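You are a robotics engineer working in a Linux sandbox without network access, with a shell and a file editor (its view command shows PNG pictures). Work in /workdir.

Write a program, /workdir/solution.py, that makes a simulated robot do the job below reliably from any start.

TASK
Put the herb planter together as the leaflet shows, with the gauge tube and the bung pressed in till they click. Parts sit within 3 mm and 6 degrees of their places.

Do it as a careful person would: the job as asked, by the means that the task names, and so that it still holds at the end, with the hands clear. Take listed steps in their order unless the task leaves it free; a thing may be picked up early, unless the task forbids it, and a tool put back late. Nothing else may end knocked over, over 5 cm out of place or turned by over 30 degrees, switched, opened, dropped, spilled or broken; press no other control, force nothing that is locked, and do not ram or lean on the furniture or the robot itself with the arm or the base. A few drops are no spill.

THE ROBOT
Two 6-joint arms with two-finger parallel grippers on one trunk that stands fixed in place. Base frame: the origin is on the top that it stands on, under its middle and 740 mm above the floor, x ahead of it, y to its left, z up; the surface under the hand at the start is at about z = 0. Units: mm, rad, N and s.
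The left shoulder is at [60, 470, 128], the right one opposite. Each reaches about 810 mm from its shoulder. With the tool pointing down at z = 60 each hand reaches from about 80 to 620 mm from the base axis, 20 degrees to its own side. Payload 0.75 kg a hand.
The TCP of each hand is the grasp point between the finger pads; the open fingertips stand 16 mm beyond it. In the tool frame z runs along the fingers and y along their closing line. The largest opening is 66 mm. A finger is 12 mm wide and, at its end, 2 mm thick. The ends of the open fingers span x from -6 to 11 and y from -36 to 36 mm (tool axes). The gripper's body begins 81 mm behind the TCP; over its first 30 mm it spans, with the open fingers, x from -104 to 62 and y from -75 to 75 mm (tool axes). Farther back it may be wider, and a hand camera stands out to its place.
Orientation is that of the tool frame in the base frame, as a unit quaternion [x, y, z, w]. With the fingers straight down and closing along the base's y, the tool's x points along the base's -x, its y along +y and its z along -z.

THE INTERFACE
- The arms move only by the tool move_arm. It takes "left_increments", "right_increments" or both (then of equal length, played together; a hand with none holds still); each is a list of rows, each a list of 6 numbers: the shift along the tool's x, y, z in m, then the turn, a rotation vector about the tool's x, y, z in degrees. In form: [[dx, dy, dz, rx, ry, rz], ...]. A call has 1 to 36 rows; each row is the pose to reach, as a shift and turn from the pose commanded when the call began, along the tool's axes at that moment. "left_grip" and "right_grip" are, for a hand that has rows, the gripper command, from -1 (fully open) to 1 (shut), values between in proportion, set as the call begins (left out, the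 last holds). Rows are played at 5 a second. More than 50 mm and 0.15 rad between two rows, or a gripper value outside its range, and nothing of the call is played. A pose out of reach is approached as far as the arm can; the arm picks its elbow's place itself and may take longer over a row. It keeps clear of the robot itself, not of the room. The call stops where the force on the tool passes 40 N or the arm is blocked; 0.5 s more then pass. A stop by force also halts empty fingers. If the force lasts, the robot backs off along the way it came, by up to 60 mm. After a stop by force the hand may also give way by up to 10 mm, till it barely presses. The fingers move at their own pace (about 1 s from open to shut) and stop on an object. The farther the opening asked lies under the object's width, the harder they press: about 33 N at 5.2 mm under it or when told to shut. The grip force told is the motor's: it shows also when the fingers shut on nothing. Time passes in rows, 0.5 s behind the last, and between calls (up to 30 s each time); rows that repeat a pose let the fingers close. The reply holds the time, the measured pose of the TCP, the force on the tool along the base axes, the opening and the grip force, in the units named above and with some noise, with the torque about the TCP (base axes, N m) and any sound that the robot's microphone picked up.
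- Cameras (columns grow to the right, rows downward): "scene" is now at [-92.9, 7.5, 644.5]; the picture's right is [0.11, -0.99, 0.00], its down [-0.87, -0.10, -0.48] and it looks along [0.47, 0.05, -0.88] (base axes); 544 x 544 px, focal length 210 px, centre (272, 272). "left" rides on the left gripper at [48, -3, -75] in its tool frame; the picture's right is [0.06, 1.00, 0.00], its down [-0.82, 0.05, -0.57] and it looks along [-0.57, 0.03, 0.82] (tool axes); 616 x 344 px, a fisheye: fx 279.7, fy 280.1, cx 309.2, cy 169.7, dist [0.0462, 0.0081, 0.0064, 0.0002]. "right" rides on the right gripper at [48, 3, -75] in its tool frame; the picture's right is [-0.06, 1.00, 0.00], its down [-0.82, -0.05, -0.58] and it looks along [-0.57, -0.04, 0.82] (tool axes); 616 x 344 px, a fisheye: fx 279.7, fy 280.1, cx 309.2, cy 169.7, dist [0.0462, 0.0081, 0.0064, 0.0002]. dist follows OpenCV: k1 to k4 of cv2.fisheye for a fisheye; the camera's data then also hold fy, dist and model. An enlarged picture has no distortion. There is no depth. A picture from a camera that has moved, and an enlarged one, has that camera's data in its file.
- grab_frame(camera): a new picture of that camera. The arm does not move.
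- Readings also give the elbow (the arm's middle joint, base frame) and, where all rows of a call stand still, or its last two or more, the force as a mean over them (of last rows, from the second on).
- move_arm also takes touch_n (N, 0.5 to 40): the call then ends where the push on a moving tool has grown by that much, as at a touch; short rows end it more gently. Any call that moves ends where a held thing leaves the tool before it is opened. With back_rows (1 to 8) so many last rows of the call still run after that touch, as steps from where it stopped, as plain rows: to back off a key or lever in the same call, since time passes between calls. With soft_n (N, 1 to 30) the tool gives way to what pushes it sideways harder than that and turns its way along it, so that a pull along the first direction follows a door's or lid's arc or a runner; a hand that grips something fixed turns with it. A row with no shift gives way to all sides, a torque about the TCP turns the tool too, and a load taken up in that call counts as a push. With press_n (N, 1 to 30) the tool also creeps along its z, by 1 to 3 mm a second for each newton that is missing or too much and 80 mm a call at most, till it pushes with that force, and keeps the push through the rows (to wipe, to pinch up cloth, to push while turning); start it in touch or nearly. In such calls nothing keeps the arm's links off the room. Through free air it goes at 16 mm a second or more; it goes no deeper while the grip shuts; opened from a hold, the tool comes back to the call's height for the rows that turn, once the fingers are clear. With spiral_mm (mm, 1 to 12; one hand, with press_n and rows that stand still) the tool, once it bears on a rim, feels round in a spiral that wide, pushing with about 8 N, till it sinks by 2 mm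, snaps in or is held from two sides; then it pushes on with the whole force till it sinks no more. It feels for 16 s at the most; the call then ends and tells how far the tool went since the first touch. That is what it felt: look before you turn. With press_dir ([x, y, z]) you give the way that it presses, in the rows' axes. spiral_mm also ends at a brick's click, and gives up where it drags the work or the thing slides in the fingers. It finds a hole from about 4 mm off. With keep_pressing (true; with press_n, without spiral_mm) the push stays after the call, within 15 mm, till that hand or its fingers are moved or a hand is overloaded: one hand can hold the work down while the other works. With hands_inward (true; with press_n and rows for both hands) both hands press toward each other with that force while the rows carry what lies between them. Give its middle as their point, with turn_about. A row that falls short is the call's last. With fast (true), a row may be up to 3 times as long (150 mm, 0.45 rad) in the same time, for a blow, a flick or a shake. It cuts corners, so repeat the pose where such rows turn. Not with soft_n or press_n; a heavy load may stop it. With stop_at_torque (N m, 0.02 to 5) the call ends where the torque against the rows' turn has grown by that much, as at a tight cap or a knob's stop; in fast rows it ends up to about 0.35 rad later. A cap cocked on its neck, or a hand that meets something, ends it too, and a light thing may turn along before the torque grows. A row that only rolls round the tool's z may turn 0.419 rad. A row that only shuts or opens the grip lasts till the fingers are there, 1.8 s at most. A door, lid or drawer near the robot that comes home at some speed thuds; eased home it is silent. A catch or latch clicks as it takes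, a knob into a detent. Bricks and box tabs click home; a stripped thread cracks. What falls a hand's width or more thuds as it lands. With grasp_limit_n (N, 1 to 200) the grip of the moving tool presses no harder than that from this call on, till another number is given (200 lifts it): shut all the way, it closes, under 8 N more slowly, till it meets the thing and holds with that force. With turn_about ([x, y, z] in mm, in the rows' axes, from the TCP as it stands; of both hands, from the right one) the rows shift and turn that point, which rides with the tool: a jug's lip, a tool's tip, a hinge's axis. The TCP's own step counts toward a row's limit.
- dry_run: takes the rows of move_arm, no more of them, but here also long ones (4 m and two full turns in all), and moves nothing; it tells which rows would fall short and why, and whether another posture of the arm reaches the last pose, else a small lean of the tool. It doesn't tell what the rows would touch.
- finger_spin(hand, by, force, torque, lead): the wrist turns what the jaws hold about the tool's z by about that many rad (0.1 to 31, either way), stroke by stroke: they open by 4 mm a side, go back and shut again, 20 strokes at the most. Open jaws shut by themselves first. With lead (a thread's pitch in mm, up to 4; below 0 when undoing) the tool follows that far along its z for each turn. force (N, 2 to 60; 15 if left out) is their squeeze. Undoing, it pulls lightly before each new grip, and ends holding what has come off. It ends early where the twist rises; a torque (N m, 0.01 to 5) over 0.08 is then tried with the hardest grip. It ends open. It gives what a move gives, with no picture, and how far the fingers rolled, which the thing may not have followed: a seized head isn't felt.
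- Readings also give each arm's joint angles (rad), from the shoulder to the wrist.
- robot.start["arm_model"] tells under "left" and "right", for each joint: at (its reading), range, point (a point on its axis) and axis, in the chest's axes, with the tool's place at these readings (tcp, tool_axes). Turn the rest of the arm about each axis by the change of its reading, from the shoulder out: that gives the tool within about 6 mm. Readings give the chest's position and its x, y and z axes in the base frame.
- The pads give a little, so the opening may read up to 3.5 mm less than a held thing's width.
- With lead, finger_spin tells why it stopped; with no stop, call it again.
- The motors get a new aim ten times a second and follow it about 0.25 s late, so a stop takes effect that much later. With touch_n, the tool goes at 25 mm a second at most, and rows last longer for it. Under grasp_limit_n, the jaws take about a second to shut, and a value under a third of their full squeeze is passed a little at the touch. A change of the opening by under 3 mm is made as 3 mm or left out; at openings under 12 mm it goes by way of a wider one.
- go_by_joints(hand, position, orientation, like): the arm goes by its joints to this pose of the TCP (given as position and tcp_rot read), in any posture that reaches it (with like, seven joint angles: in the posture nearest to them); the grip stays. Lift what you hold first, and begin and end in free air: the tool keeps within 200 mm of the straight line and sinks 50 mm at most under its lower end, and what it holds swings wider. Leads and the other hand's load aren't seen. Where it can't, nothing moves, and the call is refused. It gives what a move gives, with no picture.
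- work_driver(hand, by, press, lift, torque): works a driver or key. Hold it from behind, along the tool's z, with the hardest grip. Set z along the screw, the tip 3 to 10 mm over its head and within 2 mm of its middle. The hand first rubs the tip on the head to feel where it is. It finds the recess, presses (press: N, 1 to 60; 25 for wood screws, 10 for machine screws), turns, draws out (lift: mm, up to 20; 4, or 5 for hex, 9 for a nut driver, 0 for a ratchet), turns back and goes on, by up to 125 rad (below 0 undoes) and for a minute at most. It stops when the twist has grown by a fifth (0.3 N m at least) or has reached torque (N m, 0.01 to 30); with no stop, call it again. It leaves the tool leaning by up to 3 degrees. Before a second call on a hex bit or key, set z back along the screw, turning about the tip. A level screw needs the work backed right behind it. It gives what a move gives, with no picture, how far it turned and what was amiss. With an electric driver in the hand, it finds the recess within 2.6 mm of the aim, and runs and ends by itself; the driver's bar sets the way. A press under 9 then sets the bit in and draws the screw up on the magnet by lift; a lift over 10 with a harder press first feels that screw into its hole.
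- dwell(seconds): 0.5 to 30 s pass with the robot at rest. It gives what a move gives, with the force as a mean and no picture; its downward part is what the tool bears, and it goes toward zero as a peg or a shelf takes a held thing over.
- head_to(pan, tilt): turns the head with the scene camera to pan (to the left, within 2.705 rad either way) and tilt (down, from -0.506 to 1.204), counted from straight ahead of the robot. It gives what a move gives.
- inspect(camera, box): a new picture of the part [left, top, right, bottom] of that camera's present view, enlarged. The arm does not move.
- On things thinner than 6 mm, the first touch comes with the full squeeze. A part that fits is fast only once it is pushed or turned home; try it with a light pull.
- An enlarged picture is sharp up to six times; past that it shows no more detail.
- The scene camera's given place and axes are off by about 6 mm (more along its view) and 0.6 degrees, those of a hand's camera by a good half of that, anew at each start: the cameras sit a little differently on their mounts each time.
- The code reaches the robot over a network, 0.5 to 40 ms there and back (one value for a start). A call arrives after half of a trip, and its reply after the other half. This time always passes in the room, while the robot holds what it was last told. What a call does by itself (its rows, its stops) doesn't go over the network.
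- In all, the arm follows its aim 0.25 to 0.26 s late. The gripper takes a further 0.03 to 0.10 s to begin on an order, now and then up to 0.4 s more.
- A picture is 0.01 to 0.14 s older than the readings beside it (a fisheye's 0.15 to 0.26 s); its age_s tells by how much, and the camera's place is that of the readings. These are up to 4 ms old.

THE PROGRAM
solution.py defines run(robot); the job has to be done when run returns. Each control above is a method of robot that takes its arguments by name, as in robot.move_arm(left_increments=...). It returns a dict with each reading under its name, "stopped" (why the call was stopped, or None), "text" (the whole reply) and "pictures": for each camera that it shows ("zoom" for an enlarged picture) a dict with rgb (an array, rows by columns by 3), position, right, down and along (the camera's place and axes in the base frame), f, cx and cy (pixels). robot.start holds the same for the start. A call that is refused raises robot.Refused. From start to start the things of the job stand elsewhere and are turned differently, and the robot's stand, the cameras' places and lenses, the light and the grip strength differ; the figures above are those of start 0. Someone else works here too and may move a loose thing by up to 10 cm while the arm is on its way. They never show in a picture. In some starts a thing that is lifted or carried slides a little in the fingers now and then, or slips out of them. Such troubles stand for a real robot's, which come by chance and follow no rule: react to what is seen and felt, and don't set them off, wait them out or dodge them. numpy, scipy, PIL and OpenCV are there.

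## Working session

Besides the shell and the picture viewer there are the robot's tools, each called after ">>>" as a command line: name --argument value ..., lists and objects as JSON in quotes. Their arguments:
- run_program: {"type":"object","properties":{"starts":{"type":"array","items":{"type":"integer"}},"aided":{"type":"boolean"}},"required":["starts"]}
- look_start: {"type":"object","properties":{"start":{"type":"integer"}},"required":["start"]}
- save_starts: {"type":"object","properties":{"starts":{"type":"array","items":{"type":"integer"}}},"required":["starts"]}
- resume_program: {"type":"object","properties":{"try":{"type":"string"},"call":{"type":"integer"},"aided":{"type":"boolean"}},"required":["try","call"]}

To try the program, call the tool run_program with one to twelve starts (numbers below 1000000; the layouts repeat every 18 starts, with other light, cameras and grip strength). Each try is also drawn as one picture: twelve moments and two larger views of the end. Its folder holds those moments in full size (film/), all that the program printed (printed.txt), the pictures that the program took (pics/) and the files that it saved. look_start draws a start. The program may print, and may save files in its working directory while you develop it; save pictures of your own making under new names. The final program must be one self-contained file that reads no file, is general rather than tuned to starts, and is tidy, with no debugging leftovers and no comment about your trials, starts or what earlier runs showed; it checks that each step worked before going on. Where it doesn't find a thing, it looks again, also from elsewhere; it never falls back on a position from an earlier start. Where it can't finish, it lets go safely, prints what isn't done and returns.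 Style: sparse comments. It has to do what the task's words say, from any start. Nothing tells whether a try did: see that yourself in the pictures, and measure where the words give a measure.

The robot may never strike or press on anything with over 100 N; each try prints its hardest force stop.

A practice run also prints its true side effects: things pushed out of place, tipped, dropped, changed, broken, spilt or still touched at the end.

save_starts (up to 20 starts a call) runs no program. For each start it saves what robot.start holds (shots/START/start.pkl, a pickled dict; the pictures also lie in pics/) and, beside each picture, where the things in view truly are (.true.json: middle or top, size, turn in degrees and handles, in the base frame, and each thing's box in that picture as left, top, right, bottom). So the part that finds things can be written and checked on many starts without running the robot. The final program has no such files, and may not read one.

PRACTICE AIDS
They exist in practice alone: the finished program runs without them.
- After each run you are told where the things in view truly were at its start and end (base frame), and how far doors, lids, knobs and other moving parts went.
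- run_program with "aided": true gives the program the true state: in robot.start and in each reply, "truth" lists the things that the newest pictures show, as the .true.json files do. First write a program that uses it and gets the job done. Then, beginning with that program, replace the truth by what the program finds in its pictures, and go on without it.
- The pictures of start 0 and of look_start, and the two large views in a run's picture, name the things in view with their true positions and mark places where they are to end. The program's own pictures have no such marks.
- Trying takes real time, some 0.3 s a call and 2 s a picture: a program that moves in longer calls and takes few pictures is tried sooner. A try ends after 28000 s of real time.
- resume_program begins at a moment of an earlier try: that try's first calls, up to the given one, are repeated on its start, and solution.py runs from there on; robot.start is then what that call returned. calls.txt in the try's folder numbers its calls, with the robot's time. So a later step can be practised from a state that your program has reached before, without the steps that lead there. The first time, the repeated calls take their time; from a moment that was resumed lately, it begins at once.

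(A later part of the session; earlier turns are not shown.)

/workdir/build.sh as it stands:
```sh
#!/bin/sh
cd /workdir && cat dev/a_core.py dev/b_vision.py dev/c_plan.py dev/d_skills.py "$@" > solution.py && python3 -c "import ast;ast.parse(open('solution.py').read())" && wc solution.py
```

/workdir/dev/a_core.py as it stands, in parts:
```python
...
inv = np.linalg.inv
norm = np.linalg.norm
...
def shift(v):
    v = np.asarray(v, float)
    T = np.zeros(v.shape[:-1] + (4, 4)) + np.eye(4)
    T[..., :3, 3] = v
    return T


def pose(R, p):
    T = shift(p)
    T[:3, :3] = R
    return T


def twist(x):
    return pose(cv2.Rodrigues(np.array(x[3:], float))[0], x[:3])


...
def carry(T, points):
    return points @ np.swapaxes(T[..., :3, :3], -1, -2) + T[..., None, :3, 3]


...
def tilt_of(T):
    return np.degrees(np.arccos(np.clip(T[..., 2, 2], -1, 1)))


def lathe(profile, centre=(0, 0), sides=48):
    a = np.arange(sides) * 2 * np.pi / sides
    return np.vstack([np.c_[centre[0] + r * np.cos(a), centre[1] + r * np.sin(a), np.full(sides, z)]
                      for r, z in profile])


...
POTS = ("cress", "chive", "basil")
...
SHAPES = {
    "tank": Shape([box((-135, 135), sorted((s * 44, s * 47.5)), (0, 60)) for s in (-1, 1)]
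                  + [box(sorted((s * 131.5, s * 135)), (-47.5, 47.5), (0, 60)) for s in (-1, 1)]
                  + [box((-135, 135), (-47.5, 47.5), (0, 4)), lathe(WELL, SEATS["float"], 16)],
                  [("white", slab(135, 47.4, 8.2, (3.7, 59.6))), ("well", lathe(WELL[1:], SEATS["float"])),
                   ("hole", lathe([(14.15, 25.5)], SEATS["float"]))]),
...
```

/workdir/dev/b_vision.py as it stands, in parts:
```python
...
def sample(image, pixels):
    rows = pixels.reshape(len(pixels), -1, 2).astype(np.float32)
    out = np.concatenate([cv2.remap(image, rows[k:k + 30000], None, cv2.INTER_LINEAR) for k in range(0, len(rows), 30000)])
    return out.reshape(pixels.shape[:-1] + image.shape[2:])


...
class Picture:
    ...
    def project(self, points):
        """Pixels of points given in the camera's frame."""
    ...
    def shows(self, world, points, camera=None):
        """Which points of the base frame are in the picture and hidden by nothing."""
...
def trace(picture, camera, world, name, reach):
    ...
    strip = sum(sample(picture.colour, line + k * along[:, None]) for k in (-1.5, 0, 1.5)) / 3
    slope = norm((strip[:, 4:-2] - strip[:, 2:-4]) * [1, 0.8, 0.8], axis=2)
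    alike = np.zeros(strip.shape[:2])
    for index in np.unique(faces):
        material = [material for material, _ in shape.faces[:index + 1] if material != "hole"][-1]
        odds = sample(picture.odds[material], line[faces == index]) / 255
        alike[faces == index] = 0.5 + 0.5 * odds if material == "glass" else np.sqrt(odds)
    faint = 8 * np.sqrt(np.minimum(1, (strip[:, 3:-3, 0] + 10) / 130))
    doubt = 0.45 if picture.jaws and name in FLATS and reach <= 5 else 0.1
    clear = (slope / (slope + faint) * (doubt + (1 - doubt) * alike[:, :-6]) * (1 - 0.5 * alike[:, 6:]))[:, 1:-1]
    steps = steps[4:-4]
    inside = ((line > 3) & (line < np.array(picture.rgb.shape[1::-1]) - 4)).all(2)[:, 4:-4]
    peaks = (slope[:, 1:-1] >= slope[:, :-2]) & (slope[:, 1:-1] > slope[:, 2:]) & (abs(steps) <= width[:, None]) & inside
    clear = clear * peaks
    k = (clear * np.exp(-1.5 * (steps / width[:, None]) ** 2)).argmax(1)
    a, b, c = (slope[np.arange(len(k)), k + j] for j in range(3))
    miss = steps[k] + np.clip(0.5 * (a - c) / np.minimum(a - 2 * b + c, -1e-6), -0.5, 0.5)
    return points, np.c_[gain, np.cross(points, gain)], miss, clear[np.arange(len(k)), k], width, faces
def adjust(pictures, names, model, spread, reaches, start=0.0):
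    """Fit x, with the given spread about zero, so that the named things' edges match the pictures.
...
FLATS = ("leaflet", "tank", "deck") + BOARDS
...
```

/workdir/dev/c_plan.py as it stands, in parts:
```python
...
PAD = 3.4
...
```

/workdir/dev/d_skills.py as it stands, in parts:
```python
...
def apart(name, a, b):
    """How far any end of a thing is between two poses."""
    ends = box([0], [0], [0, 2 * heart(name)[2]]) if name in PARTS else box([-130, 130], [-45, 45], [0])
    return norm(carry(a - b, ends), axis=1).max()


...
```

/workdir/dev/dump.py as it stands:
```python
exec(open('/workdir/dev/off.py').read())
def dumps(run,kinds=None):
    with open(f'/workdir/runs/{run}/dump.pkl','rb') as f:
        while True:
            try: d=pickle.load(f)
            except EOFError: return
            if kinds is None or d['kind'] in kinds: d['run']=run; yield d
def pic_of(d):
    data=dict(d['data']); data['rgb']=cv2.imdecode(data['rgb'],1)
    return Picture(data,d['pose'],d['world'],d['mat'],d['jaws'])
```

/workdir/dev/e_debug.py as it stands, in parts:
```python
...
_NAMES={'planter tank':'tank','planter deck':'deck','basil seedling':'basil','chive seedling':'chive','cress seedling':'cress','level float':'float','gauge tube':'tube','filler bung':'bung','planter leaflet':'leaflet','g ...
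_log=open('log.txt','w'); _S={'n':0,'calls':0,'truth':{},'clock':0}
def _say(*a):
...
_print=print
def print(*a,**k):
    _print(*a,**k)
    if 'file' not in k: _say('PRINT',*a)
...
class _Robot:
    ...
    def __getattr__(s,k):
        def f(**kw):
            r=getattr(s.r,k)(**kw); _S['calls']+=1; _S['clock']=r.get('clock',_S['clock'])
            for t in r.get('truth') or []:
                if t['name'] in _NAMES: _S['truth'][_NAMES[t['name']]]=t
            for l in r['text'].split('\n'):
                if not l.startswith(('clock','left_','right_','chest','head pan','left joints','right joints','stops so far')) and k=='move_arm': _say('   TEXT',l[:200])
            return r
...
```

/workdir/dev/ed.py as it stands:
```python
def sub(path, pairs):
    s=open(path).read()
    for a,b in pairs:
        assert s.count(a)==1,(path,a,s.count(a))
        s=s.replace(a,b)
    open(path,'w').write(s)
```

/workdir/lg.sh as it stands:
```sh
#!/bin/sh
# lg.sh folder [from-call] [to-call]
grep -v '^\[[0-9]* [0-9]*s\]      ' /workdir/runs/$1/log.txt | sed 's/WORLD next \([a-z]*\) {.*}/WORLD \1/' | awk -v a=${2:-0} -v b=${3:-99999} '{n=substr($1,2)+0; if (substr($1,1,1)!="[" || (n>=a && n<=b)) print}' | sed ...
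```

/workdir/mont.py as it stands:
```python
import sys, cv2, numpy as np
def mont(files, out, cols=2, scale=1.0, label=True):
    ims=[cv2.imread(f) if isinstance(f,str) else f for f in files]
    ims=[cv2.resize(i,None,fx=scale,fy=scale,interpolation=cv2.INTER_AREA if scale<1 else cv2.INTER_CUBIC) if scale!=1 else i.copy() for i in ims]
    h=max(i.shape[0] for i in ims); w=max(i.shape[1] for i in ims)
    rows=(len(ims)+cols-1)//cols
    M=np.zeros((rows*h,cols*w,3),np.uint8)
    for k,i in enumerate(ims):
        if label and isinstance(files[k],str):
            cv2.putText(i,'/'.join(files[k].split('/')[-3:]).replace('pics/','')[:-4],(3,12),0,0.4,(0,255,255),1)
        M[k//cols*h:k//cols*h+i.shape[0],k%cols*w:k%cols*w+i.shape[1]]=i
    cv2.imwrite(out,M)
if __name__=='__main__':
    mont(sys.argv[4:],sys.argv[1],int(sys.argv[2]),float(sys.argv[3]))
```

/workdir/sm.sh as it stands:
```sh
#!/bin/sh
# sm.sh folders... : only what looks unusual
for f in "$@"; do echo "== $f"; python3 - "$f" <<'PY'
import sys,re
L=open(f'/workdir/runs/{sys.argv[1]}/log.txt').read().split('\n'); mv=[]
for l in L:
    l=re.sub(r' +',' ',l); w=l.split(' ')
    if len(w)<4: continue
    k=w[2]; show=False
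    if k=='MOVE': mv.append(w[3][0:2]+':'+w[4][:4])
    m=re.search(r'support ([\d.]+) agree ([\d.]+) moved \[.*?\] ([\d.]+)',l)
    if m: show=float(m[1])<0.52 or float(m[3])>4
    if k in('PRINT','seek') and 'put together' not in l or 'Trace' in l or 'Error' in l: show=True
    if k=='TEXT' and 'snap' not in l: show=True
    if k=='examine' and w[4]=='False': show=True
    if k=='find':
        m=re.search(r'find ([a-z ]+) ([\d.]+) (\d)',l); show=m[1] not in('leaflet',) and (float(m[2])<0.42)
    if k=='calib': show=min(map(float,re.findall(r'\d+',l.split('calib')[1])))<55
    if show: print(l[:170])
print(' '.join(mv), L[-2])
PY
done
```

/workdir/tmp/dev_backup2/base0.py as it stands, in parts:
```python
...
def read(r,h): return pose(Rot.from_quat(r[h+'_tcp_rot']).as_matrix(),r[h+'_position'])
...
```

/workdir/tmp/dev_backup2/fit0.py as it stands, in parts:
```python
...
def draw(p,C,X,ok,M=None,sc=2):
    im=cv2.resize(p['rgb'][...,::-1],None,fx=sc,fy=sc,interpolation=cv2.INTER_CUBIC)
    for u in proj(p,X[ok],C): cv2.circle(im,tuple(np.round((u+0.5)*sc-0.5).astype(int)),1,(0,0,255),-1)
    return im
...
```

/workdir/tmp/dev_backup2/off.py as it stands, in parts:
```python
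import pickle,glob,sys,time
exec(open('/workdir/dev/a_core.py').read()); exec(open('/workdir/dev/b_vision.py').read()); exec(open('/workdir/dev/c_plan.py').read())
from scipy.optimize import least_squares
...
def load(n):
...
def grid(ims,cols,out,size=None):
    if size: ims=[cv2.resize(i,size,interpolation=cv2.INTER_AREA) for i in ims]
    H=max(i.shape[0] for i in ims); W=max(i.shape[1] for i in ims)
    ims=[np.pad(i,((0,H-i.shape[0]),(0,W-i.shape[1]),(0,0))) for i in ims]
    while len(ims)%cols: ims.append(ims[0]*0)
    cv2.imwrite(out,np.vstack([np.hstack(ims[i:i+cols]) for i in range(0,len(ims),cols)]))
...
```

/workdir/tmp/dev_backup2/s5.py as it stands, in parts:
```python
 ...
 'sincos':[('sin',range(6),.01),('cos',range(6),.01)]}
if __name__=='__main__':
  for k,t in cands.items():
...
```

View /workdir/tmp/m.png

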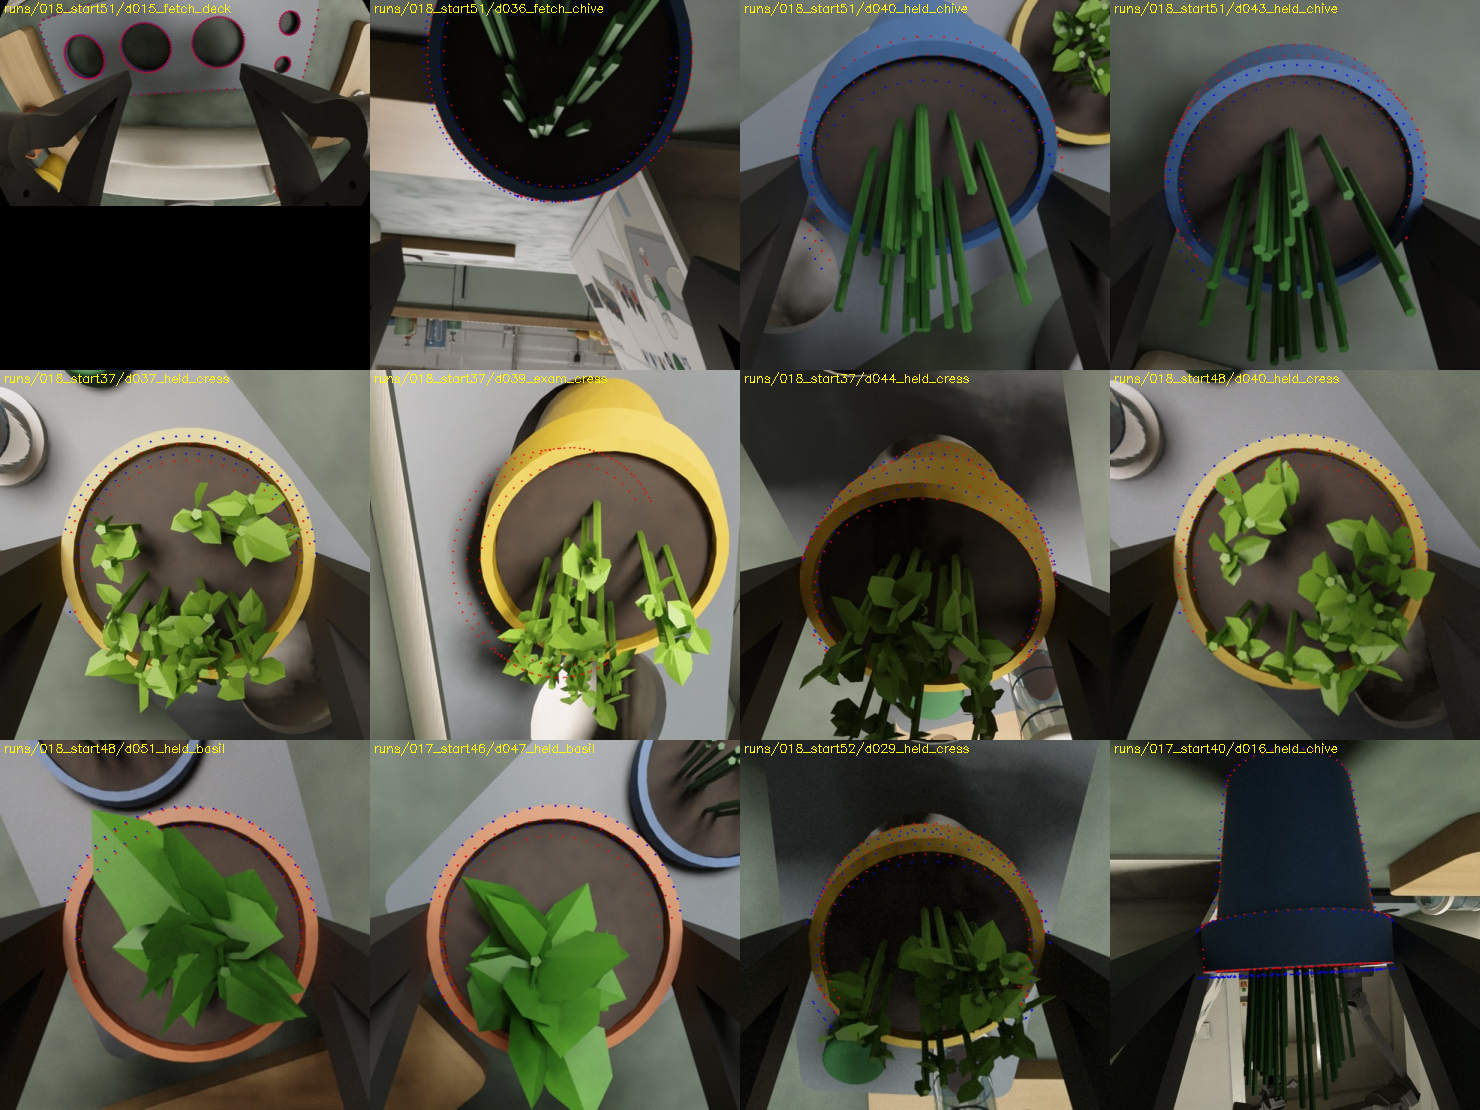

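```bash
cd /workdir && R=runs/018_start37; ls $R/film | tr '\n' ' '; echo; ls $R/pics | awk -F_ '$1>505 && $1<560' | grep png | tr '\n' ' '; echo; sed -n 494,512p $R/calls.txt | cut -c1-260; python3 mont.py tmp/m.png 2 0.7 $R/d035_world.jpg $R/d042_world.jpg $R/d038_base_deck.jpg $R/d041_exam_cress.jpg
```

```text
00_0s.png 01_38s.png 02_102s.png 03_151s.png 04_213s.png 05_306s.png 06_388s.png 07_572s.png 08_650s.png 09_728s.png 10_850s.png 11_955s.png 
525_zoom.png 548_zoom.png 550_scene.png 551_zoom.png 552_zoom.png 555_left.png 558_zoom.png 
494 634.7 s move_arm
495 635.7 s move_arm
496 636.7 s move_arm
497 637.7 s move_arm
498 638.8 s move_arm
499 641.6 s move_arm
500 642.6 s move_arm
501 643.6 s move_arm
502 644.8 s move_arm
503 647.3 s move_arm
504 650.1 s move_arm
505 651.1 s move_arm
506 651.4 s inspect
507 656.0 s move_arm
508 656.3 s grab_frame
509 656.7 s inspect
510 657.1 s inspect
511 666.2 s move_arm
512 667.2 s move_arm
```

View /workdir/tmp/m.png

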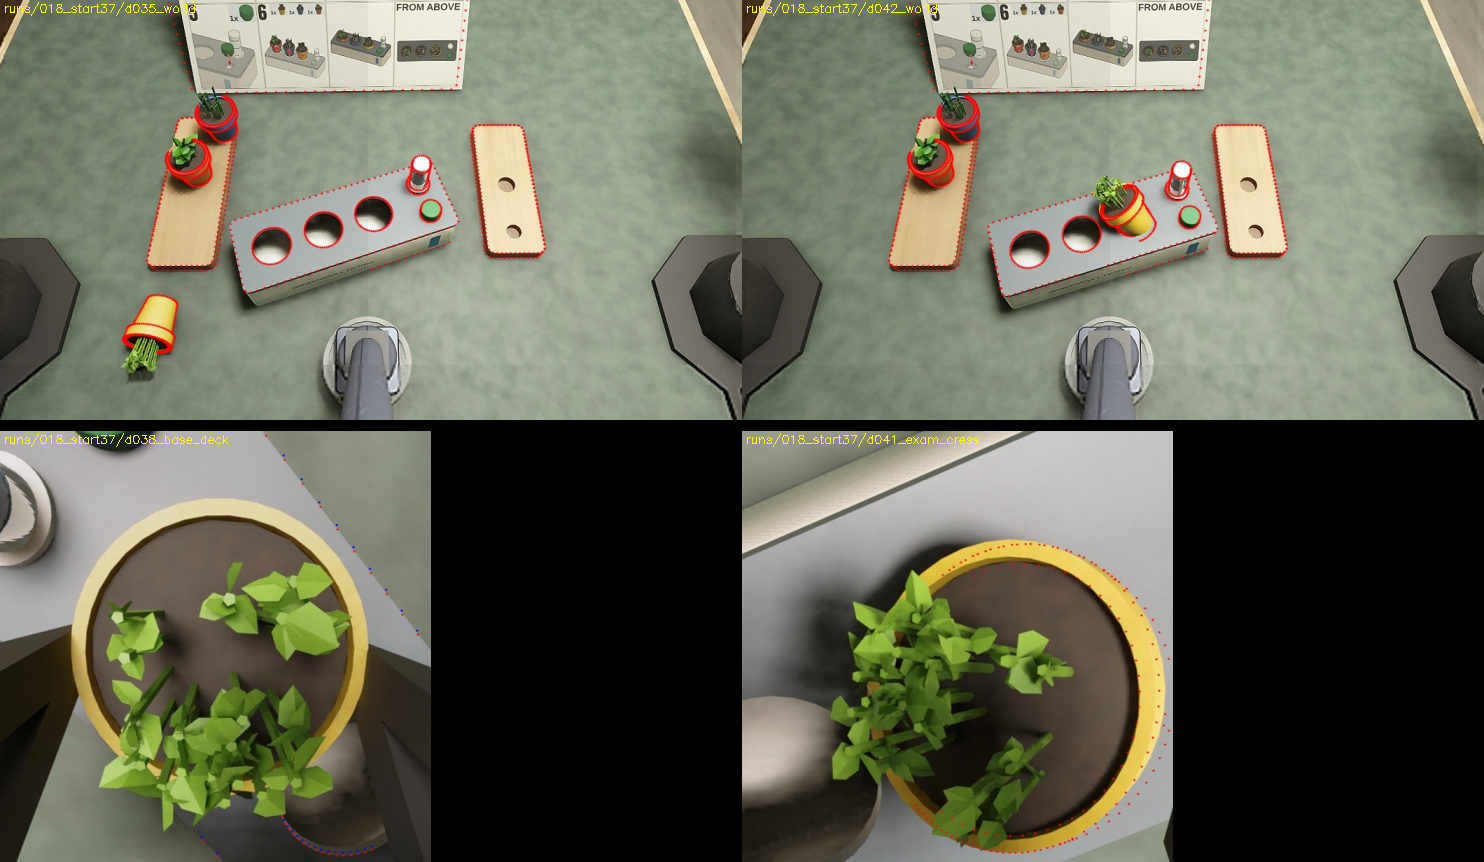

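```bash
cd /workdir && python3 - <<'EOF'
import sys; sys.path.insert(0,'dev')
from ed import sub
sub('dev/e_debug.py',[("""        def f(**kw):
            r=getattr""","""        def f(**kw):
            _print(_S['calls']+1,_S['clock'],k,{a:(b if not a.endswith('increments') else (len(b),np.round(b[-1],4).tolist())) for a,b in kw.items()},file=_calls,flush=True)
            r=getattr"""),("_log=open('log.txt','w');","_log=open('log.txt','w'); _calls=open('sent.txt','w');")])
EOF
./build.sh dev/e_debug.py
```

```text
 1778 11166 91390 solution.py
```

>>> run_program --starts '[36,53]' --aided true

```text
start 36: the program ran to its end; ended at 785 s after 644 calls; force stops 0; side effects: none; picture: runs/019_start36/film.png
truly, at the start (base frame, mm): planter tank middle [171.0, 30.0, 30.0], turned -89.0 degrees; planter deck middle [310.0, 20.0, 7.0], turned -90.0 degrees; basil seedling middle [243.0, 232.0, 62.0], turned -93.0 degrees; chive seedling middle [326.0, 228.0, 62.0], turned -93.0 degrees; cress seedling middle [143.0, 277.0, 62.0], turned 106.0 degrees; level float middle [261.0, -104.0, 16.0], turned -8.0 degrees; gauge tube middle [289.0, -259.0, 13.0], turned -74.0 degrees; filler bung middle [165.0, -208.0, 21.0], turned -85.0 degrees; planter leaflet middle [482.0, 11.0, 133.0], turned -88.0 degrees; seedling board middle [243.0, 232.0, 9.0], turned -93.0 degrees; gauge board middle [235.0, -203.0, 9.0], turned -85.0 degrees
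truly, at the end (base frame, mm): planter tank middle [171.0, 30.0, 30.0], turned -89.0 degrees; planter deck middle [172.0, 29.0, 60.0], turned -89.0 degrees; basil seedling middle [169.0, 121.0, 70.0], turned -93.0 degrees; chive seedling middle [171.0, 56.0, 70.0], turned 1.0 degrees; cress seedling middle [172.0, -8.0, 70.0], turned -108.0 degrees; level float middle [194.0, -74.0, 49.0], turned 2.0 degrees; gauge tube middle [194.0, -75.0, 91.0], turned 115.0 degrees; filler bung middle [152.0, -76.0, 69.0], turned -22.0 degrees; seedling board middle [243.0, 232.0, 9.0], turned -93.0 degrees; gauge board middle [235.0, -203.0, 9.0], turned -85.0 degrees
the planter is put together

start 53: the program ran to its end; ended at 799 s after 638 calls; force stops 0; side effects: none; picture: runs/019_start53/film.png
truly, at the start (base frame, mm): planter tank middle [232.0, 16.0, 30.0], turned -112.0 degrees; planter deck middle [404.0, 21.0, 7.0], turned -90.0 degrees; basil seedling middle [343.0, 255.0, 62.0], turned -141.0 degrees; chive seedling middle [445.0, 258.0, 62.0], turned 97.0 degrees; cress seedling middle [240.0, 248.0, 62.0], turned 125.0 degrees; level float middle [429.0, -191.0, 63.0], turned -137.0 degrees; gauge tube middle [415.0, -267.0, 13.0], turned -116.0 degrees; filler bung middle [224.0, -218.0, 13.0], turned 126.0 degrees; seedling board middle [336.0, 224.0, 9.0], turned -93.0 degrees; gauge board middle [358.0, -198.0, 9.0], turned -97.0 degrees; planter leaflet middle [595.0, -63.0, 133.0], turned -95.0 degrees
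truly, at the end (base frame, mm): planter tank middle [231.0, 16.0, 30.0], turned -112.0 degrees; planter deck middle [232.0, 15.0, 60.0], turned -112.0 degrees; basil seedling middle [266.0, 100.0, 70.0], turned 42.0 degrees; chive seedling middle [242.0, 39.0, 70.0], turned -35.0 degrees; cress seedling middle [217.0, -20.0, 70.0], turned 146.0 degrees; level float middle [210.0, -89.0, 49.0], turned -47.0 degrees; gauge tube middle [211.0, -90.0, 91.0], turned -73.0 degrees; filler bung middle [172.0, -74.0, 69.0], turned -93.0 degrees; seedling board middle [336.0, 224.0, 9.0], turned -93.0 degrees; gauge board middle [358.0, -198.0, 9.0], turned -97.0 degrees
the left arm: stopped in row 1 (left hand): the held thing left the tool; the commanded pose is now the measured one
the planter is put together
```

```bash
cd /workdir && ./sm.sh 019_start36 019_start53; ./lg.sh 019_start53 0 9999 170 | grep -B8 -A12 "TEXT stopped" | grep -v -E "push err"; cat > dev/h1.py <<'EOF'
exec(open('/workdir/dev/dump.py').read())
H=[]
for run in sorted(glob.glob('runs/01[4-9]*/dump.pkl')+glob.glob('runs/0[2-9]*/dump.pkl')):
    H+=list(dumps(run.split('/')[1],['held']))
pickle.dump(H,open('tmp/held.pkl','wb')); print(len(H),Counter(d['name'] for d in H))
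EOF
python3 dev/h1.py
```

```text
== 019_start36
[217 331s] held deck support 0.95 agree 0.29 moved [ 0.1 -0.1 -4.1] 4.6 [ 0.1 0.1 4. -0.1 -0.3 0. ] d021_held_deck.jpg
pu:floa fi:floa fi:deck sh:tube pu:tube fi:tube fi:bung fi:cres fi:chiv fi:basi [644 785s] END cpu 93
== 019_start53
[104 193s] base tank support 0.48 agree 0.40 moved [0. 0.2 0. ] 0.2 d012_base_tank.jpg
[163 257s] TEXT stopped in row 1 (left hand): the held thing left the tool; the commanded pose is now the measured one
[163 257s] PRINT the left arm: stopped in row 1 (left hand): the held thing left the tool; the commanded pose is now the measured one
fi:floa fi:deck fi:deck pu:tube fi:tube pu:bung fi:bung fi:cres fi:chiv fi:basi [638 798s] END cpu 87
[140 227s] examine float True [210.6 -87.1 4.8] moved 1.1 float err [-0.3 0.8 0.3] tilt 0/0 z [4.0, 93.0] d013_exam_float.jpg
[140 227s] offseat float [0.7 0.8 0.3]
[140 227s] FITTED float float err [-0.8 0.4 -0.5] tilt 0/0 z [4.0, 93.0]
[140 227s] WORLD deck d014_world.jpg
[140 227s] MOVE fit deck left to [230.6 17.3 53.1] tilt 0 cost 4.3 lean 0 open 38 hover 60 80 tooltilt 0
[143 236s] fetch deck support 0.84 agree 0.66 moved [-0.2 0.3 0.5] 0.6 d015_fetch_deck.jpg
[159 251s] grasp err [0.5 0.4 0.6] [0.1 0.2 0.1] F [-3.8 5.4 -1.5] open 38.0 clicks 0
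[160 253s] shut err [ 0.4 0.8 -0.7] [0.1 0.2 0.1] F [ 5.4 -7.2 2.6] open 17.1 clicks 0
[163 257s] TEXT stopped in row 1 (left hand): the held thing left the tool; the commanded pose is now the measured one
[163 257s] PRINT the left arm: stopped in row 1 (left hand): the held thing left the tool; the commanded pose is now the measured one
[173 268s] find deck 0.84 0 [403. 24.8 0. ] moved 13.9 tilt 0
[176 279s] examine deck True [403.3 24.9 -0. ] moved 0.4 deck err [-0.7 1.9 -0.5] tilt 0/0 z [0.0, 13.0] d016_exam_deck.jpg
[176 279s] WORLD deck d017_world.jpg
[176 279s] MOVE fit deck left to [230.6 17.3 53.1] tilt 0 cost 4.4 lean 0 open 38 hover 60 80 tooltilt 0
[179 288s] fetch deck support 0.83 agree 0.47 moved [-0.1 0.5 0.7] 1.1 d018_fetch_deck.jpg
[194 302s] grasp err [-0.7 0.9 -2.2] [-0.1 0.1 0. ] F [ 2.9 -4.8 -2.8] open 38.0 clicks 0
[195 304s] shut err [-1.4 0.6 -1.1] [-0.1 0.5 -0. ] F [-1.4 1.6 0.4] open 17.1 clicks 0
[202 312s] held deck support 0.91 agree 0.77 moved [0.2 0.1 0.3] 0.7 [-0.2 0.3 -0.7 0.2 -0.2 -0. ] d019_held_deck.jpg
[205 312s] base tank support 0.68 agree 0.26 moved [ 0.2 0.4 -0. ] 0.8 d020_base_tank.jpg
[219 326s] entry err [-0.1 -0.3 -0.3] [0.1 0.1 0. ] F [ 4.5 -10.6 -2.3] open 17.1 clicks 0
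[227 333s] lowered err [ 1. -0.9 0. ] [ 0.7 -0.7 -0. ] F [ 2.8 -8. 3.6] open 17.1 clicks 0
174 Counter({'tube': 32, 'float': 29, 'bung': 29, 'deck': 26, 'chive': 23, 'cress': 18, 'basil': 17})
```

```bash
cd /workdir && cat > dev/h2.py <<'EOF'
exec(open('/workdir/dev/dump.py').read())
H=pickle.load(open('tmp/held.pkl','rb'))
# colours along the pot rim top at the prior pose
from collections import defaultdict
C=defaultdict(list); ims=[]
for k,d in enumerate(H):
    if d['name'] not in POTS: continue
    p=pic_of(d); T=d['T0'] if d['run'][-2:]+d['name'] in('37cress','48cress','46basil','48basil') and d['call']!=548 else d['T']
    P=carry(T,lathe([(25.4,52.2)],sides=90)); P=P[p.shows({**d['world'],d['name']:T},P)]
    c=sample(p.colour,p.project(carry(inv(p.pose),P))[None])[0]; lv=c[:,:1]+15; tone=np.c_[np.log(lv/142),c[:,1:]/lv]
    odds=sample(p.odds[SHAPES[d['name']].faces[0][0]],p.project(carry(inv(p.pose),P))[None])[0]/255
    tool=p.pose@d['jaws'][0]; lean=np.degrees(np.arctan2(*(inv(tool)@T)[[0,2],2]*[1,-1]))
    print(k,d['run'][-2:],d['name'],f'lean {lean:.0f}',len(P),'odds %.2f'%odds.mean(),np.percentile(tone,10,0),np.percentile(tone,90,0),'tilt',d['truth'][d['name']]['tilt'],'%.0f'%tilt_of(d['T0']))
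EOF
python3 dev/h2.py
```

```text
1 40 chive lean -60 44 odds 0.18 [-1.63 -0.27 -0.21] [0.05 0.03 0.11] tilt 1 0
13 41 cress lean 2 59 odds 0.98 [-0.59  0.21  0.65] [-0.13  0.28  0.87] tilt 1 0
14 41 chive lean 2 57 odds 0.98 [-0.81 -0.28 -0.49] [-0.2  -0.16 -0.27] tilt 1 1
15 41 basil lean 3 57 odds 0.86 [-1.1   0.38  0.44] [0.29 0.63 0.66] tilt 1 0
22 42 cress lean 36 50 odds 0.48 [ 0.12 -0.14  0.37] [0.4  0.15 0.63] tilt 1 1
23 42 chive lean 0 60 odds 0.99 [-1.17 -0.23 -0.42] [-0.37 -0.16 -0.28] tilt 0 0
24 42 basil lean -0 58 odds 0.86 [-1.19  0.35  0.44] [0.17 0.64 0.63] tilt 1 0
31 45 cress lean -2 60 odds 0.93 [-0.79  0.17  0.62] [-0.3   0.3   0.88] tilt 0 0
32 45 chive lean 17 53 odds 0.61 [-0.46 -0.22 -0.29] [ 0.12 -0.13 -0.11] tilt 1 0
33 45 basil lean 2 59 odds 0.87 [-1.19  0.32  0.36] [-0.49  0.67  0.65] tilt 1 0
35 40 chive lean -56 88 odds 0.88 [-1.05 -0.24 -0.35] [-0.18 -0.08 -0.18] tilt 0 0
41 40 cress lean 1 60 odds 0.98 [-0.87  0.29  0.74] [-0.08  0.43  0.96] tilt 1 0
42 40 chive lean -4 58 odds 0.99 [-1.33 -0.25 -0.47] [ 0.21 -0.18 -0.37] tilt 2 2
43 40 basil lean 0 60 odds 0.85 [-1.03  0.58  0.5 ] [0.05 0.82 0.76] tilt 1 0
49 43 cress lean 1 59 odds 0.79 [-0.49  0.16  0.48] [0.55 0.33 0.85] tilt 1 1
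50 43 chive lean 19 51 odds 0.75 [-0.51 -0.23 -0.28] [ 0.07 -0.14 -0.14] tilt 0 0
51 43 basil lean 1 59 odds 0.95 [-1.35  0.42  0.47] [-0.59  0.64  0.64] tilt 2 0
58 44 cress lean -4 59 odds 0.89 [-0.32  0.21  0.57] [0.27 0.31 0.89] tilt 2 1
59 44 chive lean 35 46 odds 0.84 [-0.04 -0.15 -0.32] [ 0.26 -0.07 -0.2 ] tilt 1 0
60 44 basil lean 1 57 odds 0.93 [-0.82  0.53  0.5 ] [-0.21  0.74  0.68] tilt 1 0
66 46 cress lean 1 59 odds 0.95 [-1.35  0.23  0.67] [-0.51  0.33  0.81] tilt 1 0
67 46 chive lean -65 42 odds 0.13 [-1.53 -0.21 -0.16] [-0.31  0.02  0.11] tilt 0 0
68 46 chive lean 2 59 odds 0.98 [-1.15 -0.24 -0.47] [ 0.44 -0.14 -0.28] tilt 1 0
69 46 basil lean 19 52 odds 0.30 [-0.28  0.25  0.35] [0.08 0.43 0.52] tilt 1 1
81 37 cress lean 20 50 odds 0.55 [-0.99  0.07  0.28] [0.37 0.4  0.8 ] tilt 3 0
82 37 cress lean -6 60 odds 0.99 [-1.09  0.24  0.72] [-0.38  0.36  0.85] tilt 9 0
83 37 chive lean 2 58 odds 0.95 [-1.47 -0.18 -0.32] [-0.68 -0.12 -0.23] tilt 1 0
84 37 basil lean 1 58 odds 0.68 [-0.57  0.31  0.38] [0.19 0.61 0.64] tilt 1 0
96 39 cress lean 2 59 odds 0.88 [-1.11 -0.03  0.72] [-0.3   0.39  0.93] tilt 1 0
97 39 chive lean 2 59 odds 0.98 [-1.37 -0.22 -0.38] [ 0.13 -0.13 -0.25] tilt 1 1
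98 39 basil lean -4 59 odds 0.98 [-1.38  0.58  0.56] [-0.58  0.73  0.7 ] tilt 3 1
100 47 chive lean -56 90 odds 0.31 [-1.83 -0.25 -0.22] [ 0.03 -0.07  0.09] tilt 1 0
105 47 cress lean 1 59 odds 0.94 [-0.65  0.21  0.67] [-0.25  0.33  0.94] tilt 1 0
106 47 chive lean 1 59 odds 0.98 [-0.89 -0.24 -0.49] [ 0.38 -0.13 -0.32] tilt 1 0
107 47 basil lean 0 59 odds 0.88 [-0.45  0.52  0.48] [0.14 0.93 0.81] tilt 1 0
114 48 cress lean 20 50 odds 0.31 [0.08 0.1  0.34] [0.71 0.22 0.71] tilt 0 0
115 48 chive lean 2 59 odds 0.97 [-1.4  -0.23 -0.41] [-0.61 -0.13 -0.3 ] tilt 0 0
116 48 basil lean 20 50 odds 0.33 [-0.16 -0.38  0.34] [0.3  0.44 0.52] tilt 1 0
124 49 cress lean 1 58 odds 0.78 [-0.39  0.11  0.46] [0.32 0.24 0.81] tilt 0 1
125 49 chive lean 1 58 odds 0.97 [-1.41 -0.23 -0.37] [-0.58 -0.14 -0.25] tilt 0 0
126 49 basil lean 1 58 odds 0.81 [-1.22  0.37  0.42] [0.23 0.69 0.65] tilt 2 0
131 50 cress lean 6 59 odds 0.99 [-0.28  0.11  0.56] [0.23 0.22 0.85] tilt 1 0
132 50 chive lean 1 60 odds 0.90 [-0.78 -0.24 -0.45] [ 0.   -0.08 -0.18] tilt 1 0
133 50 basil lean 1 60 odds 0.98 [-0.6   0.46  0.51] [0.24 0.69 0.7 ] tilt 1 0
138 51 cress lean 1 60 odds 0.97 [-0.66  0.24  0.74] [0.04 0.4  0.98] tilt 1 0
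139 51 chive lean 19 52 odds 0.85 [-0.94 -0.34 -0.44] [-0.59 -0.1   0.01] tilt 30 0
140 51 chive lean 0 59 odds 0.99 [-0.65 -0.26 -0.49] [ 0.17 -0.17 -0.31] tilt 22 0
141 51 chive lean 0 59 odds 0.98 [-1.07 -0.25 -0.45] [ 0.27 -0.14 -0.28] tilt 3 0
142 51 basil lean 1 60 odds 0.95 [-0.87  0.51  0.5 ] [-0.49  0.75  0.68] tilt 1 0
147 52 cress lean 0 60 odds 0.90 [-0.63  0.05  0.73] [-0.    0.41  0.97] tilt 1 0
148 52 chive lean 1 59 odds 0.98 [-1.28 -0.28 -0.47] [ 0.35 -0.19 -0.28] tilt 0 0
149 52 basil lean 1 59 odds 0.93 [-0.77  0.42  0.44] [0.06 0.77 0.75] tilt 1 1
162 36 cress lean 2 58 odds 0.89 [-0.82  0.1   0.46] [0.55 0.34 0.85] tilt 1 1
163 36 chive lean 2 58 odds 0.99 [-1.2  -0.23 -0.39] [-0.25 -0.15 -0.3 ] tilt 1 1
164 36 basil lean 1 58 odds 0.84 [-0.45  0.38  0.45] [0.39 0.68 0.68] tilt 1 0
171 53 cress lean 2 59 odds 0.98 [-0.94  0.17  0.57] [-0.09  0.28  0.81] tilt 1 0
172 53 chive lean 2 59 odds 0.97 [-0.58 -0.27 -0.49] [ 0.51 -0.16 -0.25] tilt 1 0
173 53 basil lean 1 59 odds 0.89 [-0.62  0.51  0.53] [-0.02  0.82  0.72] tilt 1 0
```

```bash
cd /workdir && cat > dev/h3.py <<'EOF'
exec(open('/workdir/dev/dump.py').read())
exec(open('/workdir/dev/d_skills.py').read())
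H=pickle.load(open('tmp/held.pkl','rb'))
def in_fingers(picture, world, name, T):
    pads = picture.pose @ picture.jaws[0] @ shift([PAD, 0, 8])
    def fit(start, spread):
        def model(x):
            return [picture.pose], {**world, name: pads @ twist(start + x) @ inv(pads) @ T}
        x, support = adjust([picture], [name], model, (spread, 0.3, spread, 0.005, spread / 50 - 0.015, 0.005), (5, 3, 2, 1.5, 1))
        share, count = support[0, name]
        return share * count / (count + 10) - 0.05 * np.minimum(1, norm((start + x) / [4, 9, 4, 1, 0.1, 1])), model(x)[1][name]
    best = fit(np.zeros(6), 1.5)
    if best[0] < OKAY:
        starts = product(((0, 0), (0, 5), (0, 10), (5, 3), (-5, 3)), (0, 0.2, -0.2, 0.4, -0.4, 0.6, -0.6))
        best = max(best, *(fit(np.array([x, 0, z, 0, lean, 0]), 3) for (x, z), lean in starts), key=lambda f: f[0])
    return best
OKAY=0.68
if __name__=='__main__':
    ims=[]; out=[]
    for k,d in enumerate(H):
        n=d['name']; p=pic_of(d); p.doubt=float(sys.argv[1]); t0=time.time(); s,T=in_fingers(p,d['world'],n,d['T0']); t=d['truth'].get(n); out.append(T)
        if s<0.6 or apart(n,T,d['T0'])>2.5 or abs(tilt_of(T)-t['tilt'])>3.5:
            print(k,d['run'][-2:],n,f"sup {s:.2f} moved {apart(n,T,d['T0']):.1f} tilt {tilt_of(T):.0f}/{t['tilt']} {time.time()-t0:.1f}s")
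            im=draw(p,{**d['world'],n:T},[n]); cv2.putText(im,str(k),(5,30),0,1,(0,255,255),2); ims.append(im)
    grid(ims[:24],6,'tmp/m.png',(260,260)); pickle.dump(out,open('tmp/heldT.pkl','wb'))
EOF
python3 - <<'EOF'
import sys; sys.path.insert(0,'dev')
from ed import sub
sub('dev/b_vision.py',[("    doubt = 0.45 if picture.jaws and name in FLATS and reach <= 5 else 0.1\n","    doubt = 0.45 if picture.jaws and name in FLATS and reach <= 5 else getattr(picture,'doubt',0.1)\n")])
EOF
python3 dev/h3.py 0.1; echo; python3 dev/h3.py 0.45
```

```text
5 40 deck sup 0.76 moved 4.6 tilt 0/0 0.0s
8 41 deck sup 0.80 moved 4.2 tilt 0/0 0.0s
12 41 bung sup 0.68 moved 6.6 tilt 20/0 0.6s
21 42 bung sup 0.70 moved 2.9 tilt 10/1 0.6s
24 42 basil sup 0.65 moved 19.4 tilt 23/1 1.0s
30 45 bung sup 0.67 moved 3.3 tilt 8/0 0.6s
31 45 cress sup 0.68 moved 19.9 tilt 24/0 1.0s
35 40 chive sup 0.69 moved 4.4 tilt 2/0 1.2s
40 40 bung sup 0.67 moved 6.8 tilt 22/1 0.6s
48 43 bung sup 0.66 moved 6.8 tilt 20/0 0.6s
52 44 float sup 0.70 moved 2.9 tilt 1/1 0.7s
65 46 bung sup 0.64 moved 4.0 tilt 13/0 0.6s
69 46 basil sup 0.57 moved 11.3 tilt 7/1 1.0s
80 37 bung sup 0.67 moved 6.1 tilt 20/0 0.6s
81 37 cress sup 0.58 moved 10.9 tilt 1/3 1.0s
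82 37 cress sup 0.56 moved 10.4 tilt 12/9 1.0s
90 38 bung sup 0.67 moved 2.8 tilt 10/0 0.6s
104 47 bung sup 0.67 moved 2.8 tilt 8/0 0.6s
113 48 bung sup 0.65 moved 2.6 tilt 8/0 0.6s
114 48 cress sup 0.52 moved 1.9 tilt 1/0 1.0s
116 48 basil sup 0.65 moved 20.4 tilt 25/1 1.0s
123 49 bung sup 0.67 moved 3.3 tilt 11/0 0.6s
130 50 bung sup 0.65 moved 2.7 tilt 10/0 0.6s
137 51 bung sup 0.67 moved 6.5 tilt 20/1 0.6s
139 51 chive sup 0.58 moved 31.9 tilt 29/30 1.0s
140 51 chive sup 0.67 moved 19.1 tilt 19/22 1.0s
146 52 bung sup 0.67 moved 3.1 tilt 10/0 0.6s
147 52 cress sup 0.67 moved 6.5 tilt 1/1 1.0s
155 53 bung sup 0.66 moved 2.4 tilt 9/1 0.6s
156 36 float sup 0.77 moved 3.8 tilt 2/3 0.0s
158 36 deck sup 0.82 moved 4.6 tilt 1/1 0.0s
170 53 bung sup 0.66 moved 2.7 tilt 10/0 0.6s

5 40 deck sup 0.76 moved 4.6 tilt 0/0 0.0s
8 41 deck sup 0.80 moved 4.2 tilt 0/0 0.0s
12 41 bung sup 0.68 moved 6.6 tilt 20/0 0.6s
21 42 bung sup 0.70 moved 2.9 tilt 10/1 0.6s
24 42 basil sup 0.65 moved 19.4 tilt 23/1 1.0s
30 45 bung sup 0.67 moved 3.3 tilt 8/0 0.6s
31 45 cress sup 0.68 moved 20.0 tilt 24/0 1.0s
35 40 chive sup 0.72 moved 4.4 tilt 2/0 1.1s
40 40 bung sup 0.67 moved 6.8 tilt 22/1 0.6s
48 43 bung sup 0.66 moved 6.8 tilt 20/0 0.6s
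65 46 bung sup 0.64 moved 4.0 tilt 13/0 0.6s
80 37 bung sup 0.67 moved 6.1 tilt 20/0 0.6s
81 37 cress sup 0.78 moved 11.6 tilt 11/3 1.0s
82 37 cress sup 0.57 moved 10.4 tilt 12/9 1.2s
90 38 bung sup 0.67 moved 6.3 tilt 21/0 0.7s
104 47 bung sup 0.67 moved 2.8 tilt 8/0 0.6s
113 48 bung sup 0.65 moved 2.6 tilt 8/0 0.6s
114 48 cress sup 0.76 moved 10.5 tilt 11/0 1.0s
123 49 bung sup 0.67 moved 6.6 tilt 20/0 0.6s
130 50 bung sup 0.65 moved 2.7 tilt 10/0 0.6s
137 51 bung sup 0.67 moved 6.5 tilt 20/1 0.6s
139 51 chive sup 0.58 moved 31.9 tilt 29/30 1.0s
140 51 chive sup 0.67 moved 19.2 tilt 19/22 1.0s
146 52 bung sup 0.67 moved 3.1 tilt 10/0 0.6s
147 52 cress sup 0.69 moved 6.4 tilt 1/1 1.0s
155 53 bung sup 0.66 moved 2.4 tilt 9/1 0.6s
156 36 float sup 0.77 moved 3.8 tilt 2/3 0.0s
158 36 deck sup 0.82 moved 4.6 tilt 1/1 0.0s
170 53 bung sup 0.67 moved 5.9 tilt 19/0 0.6s
```

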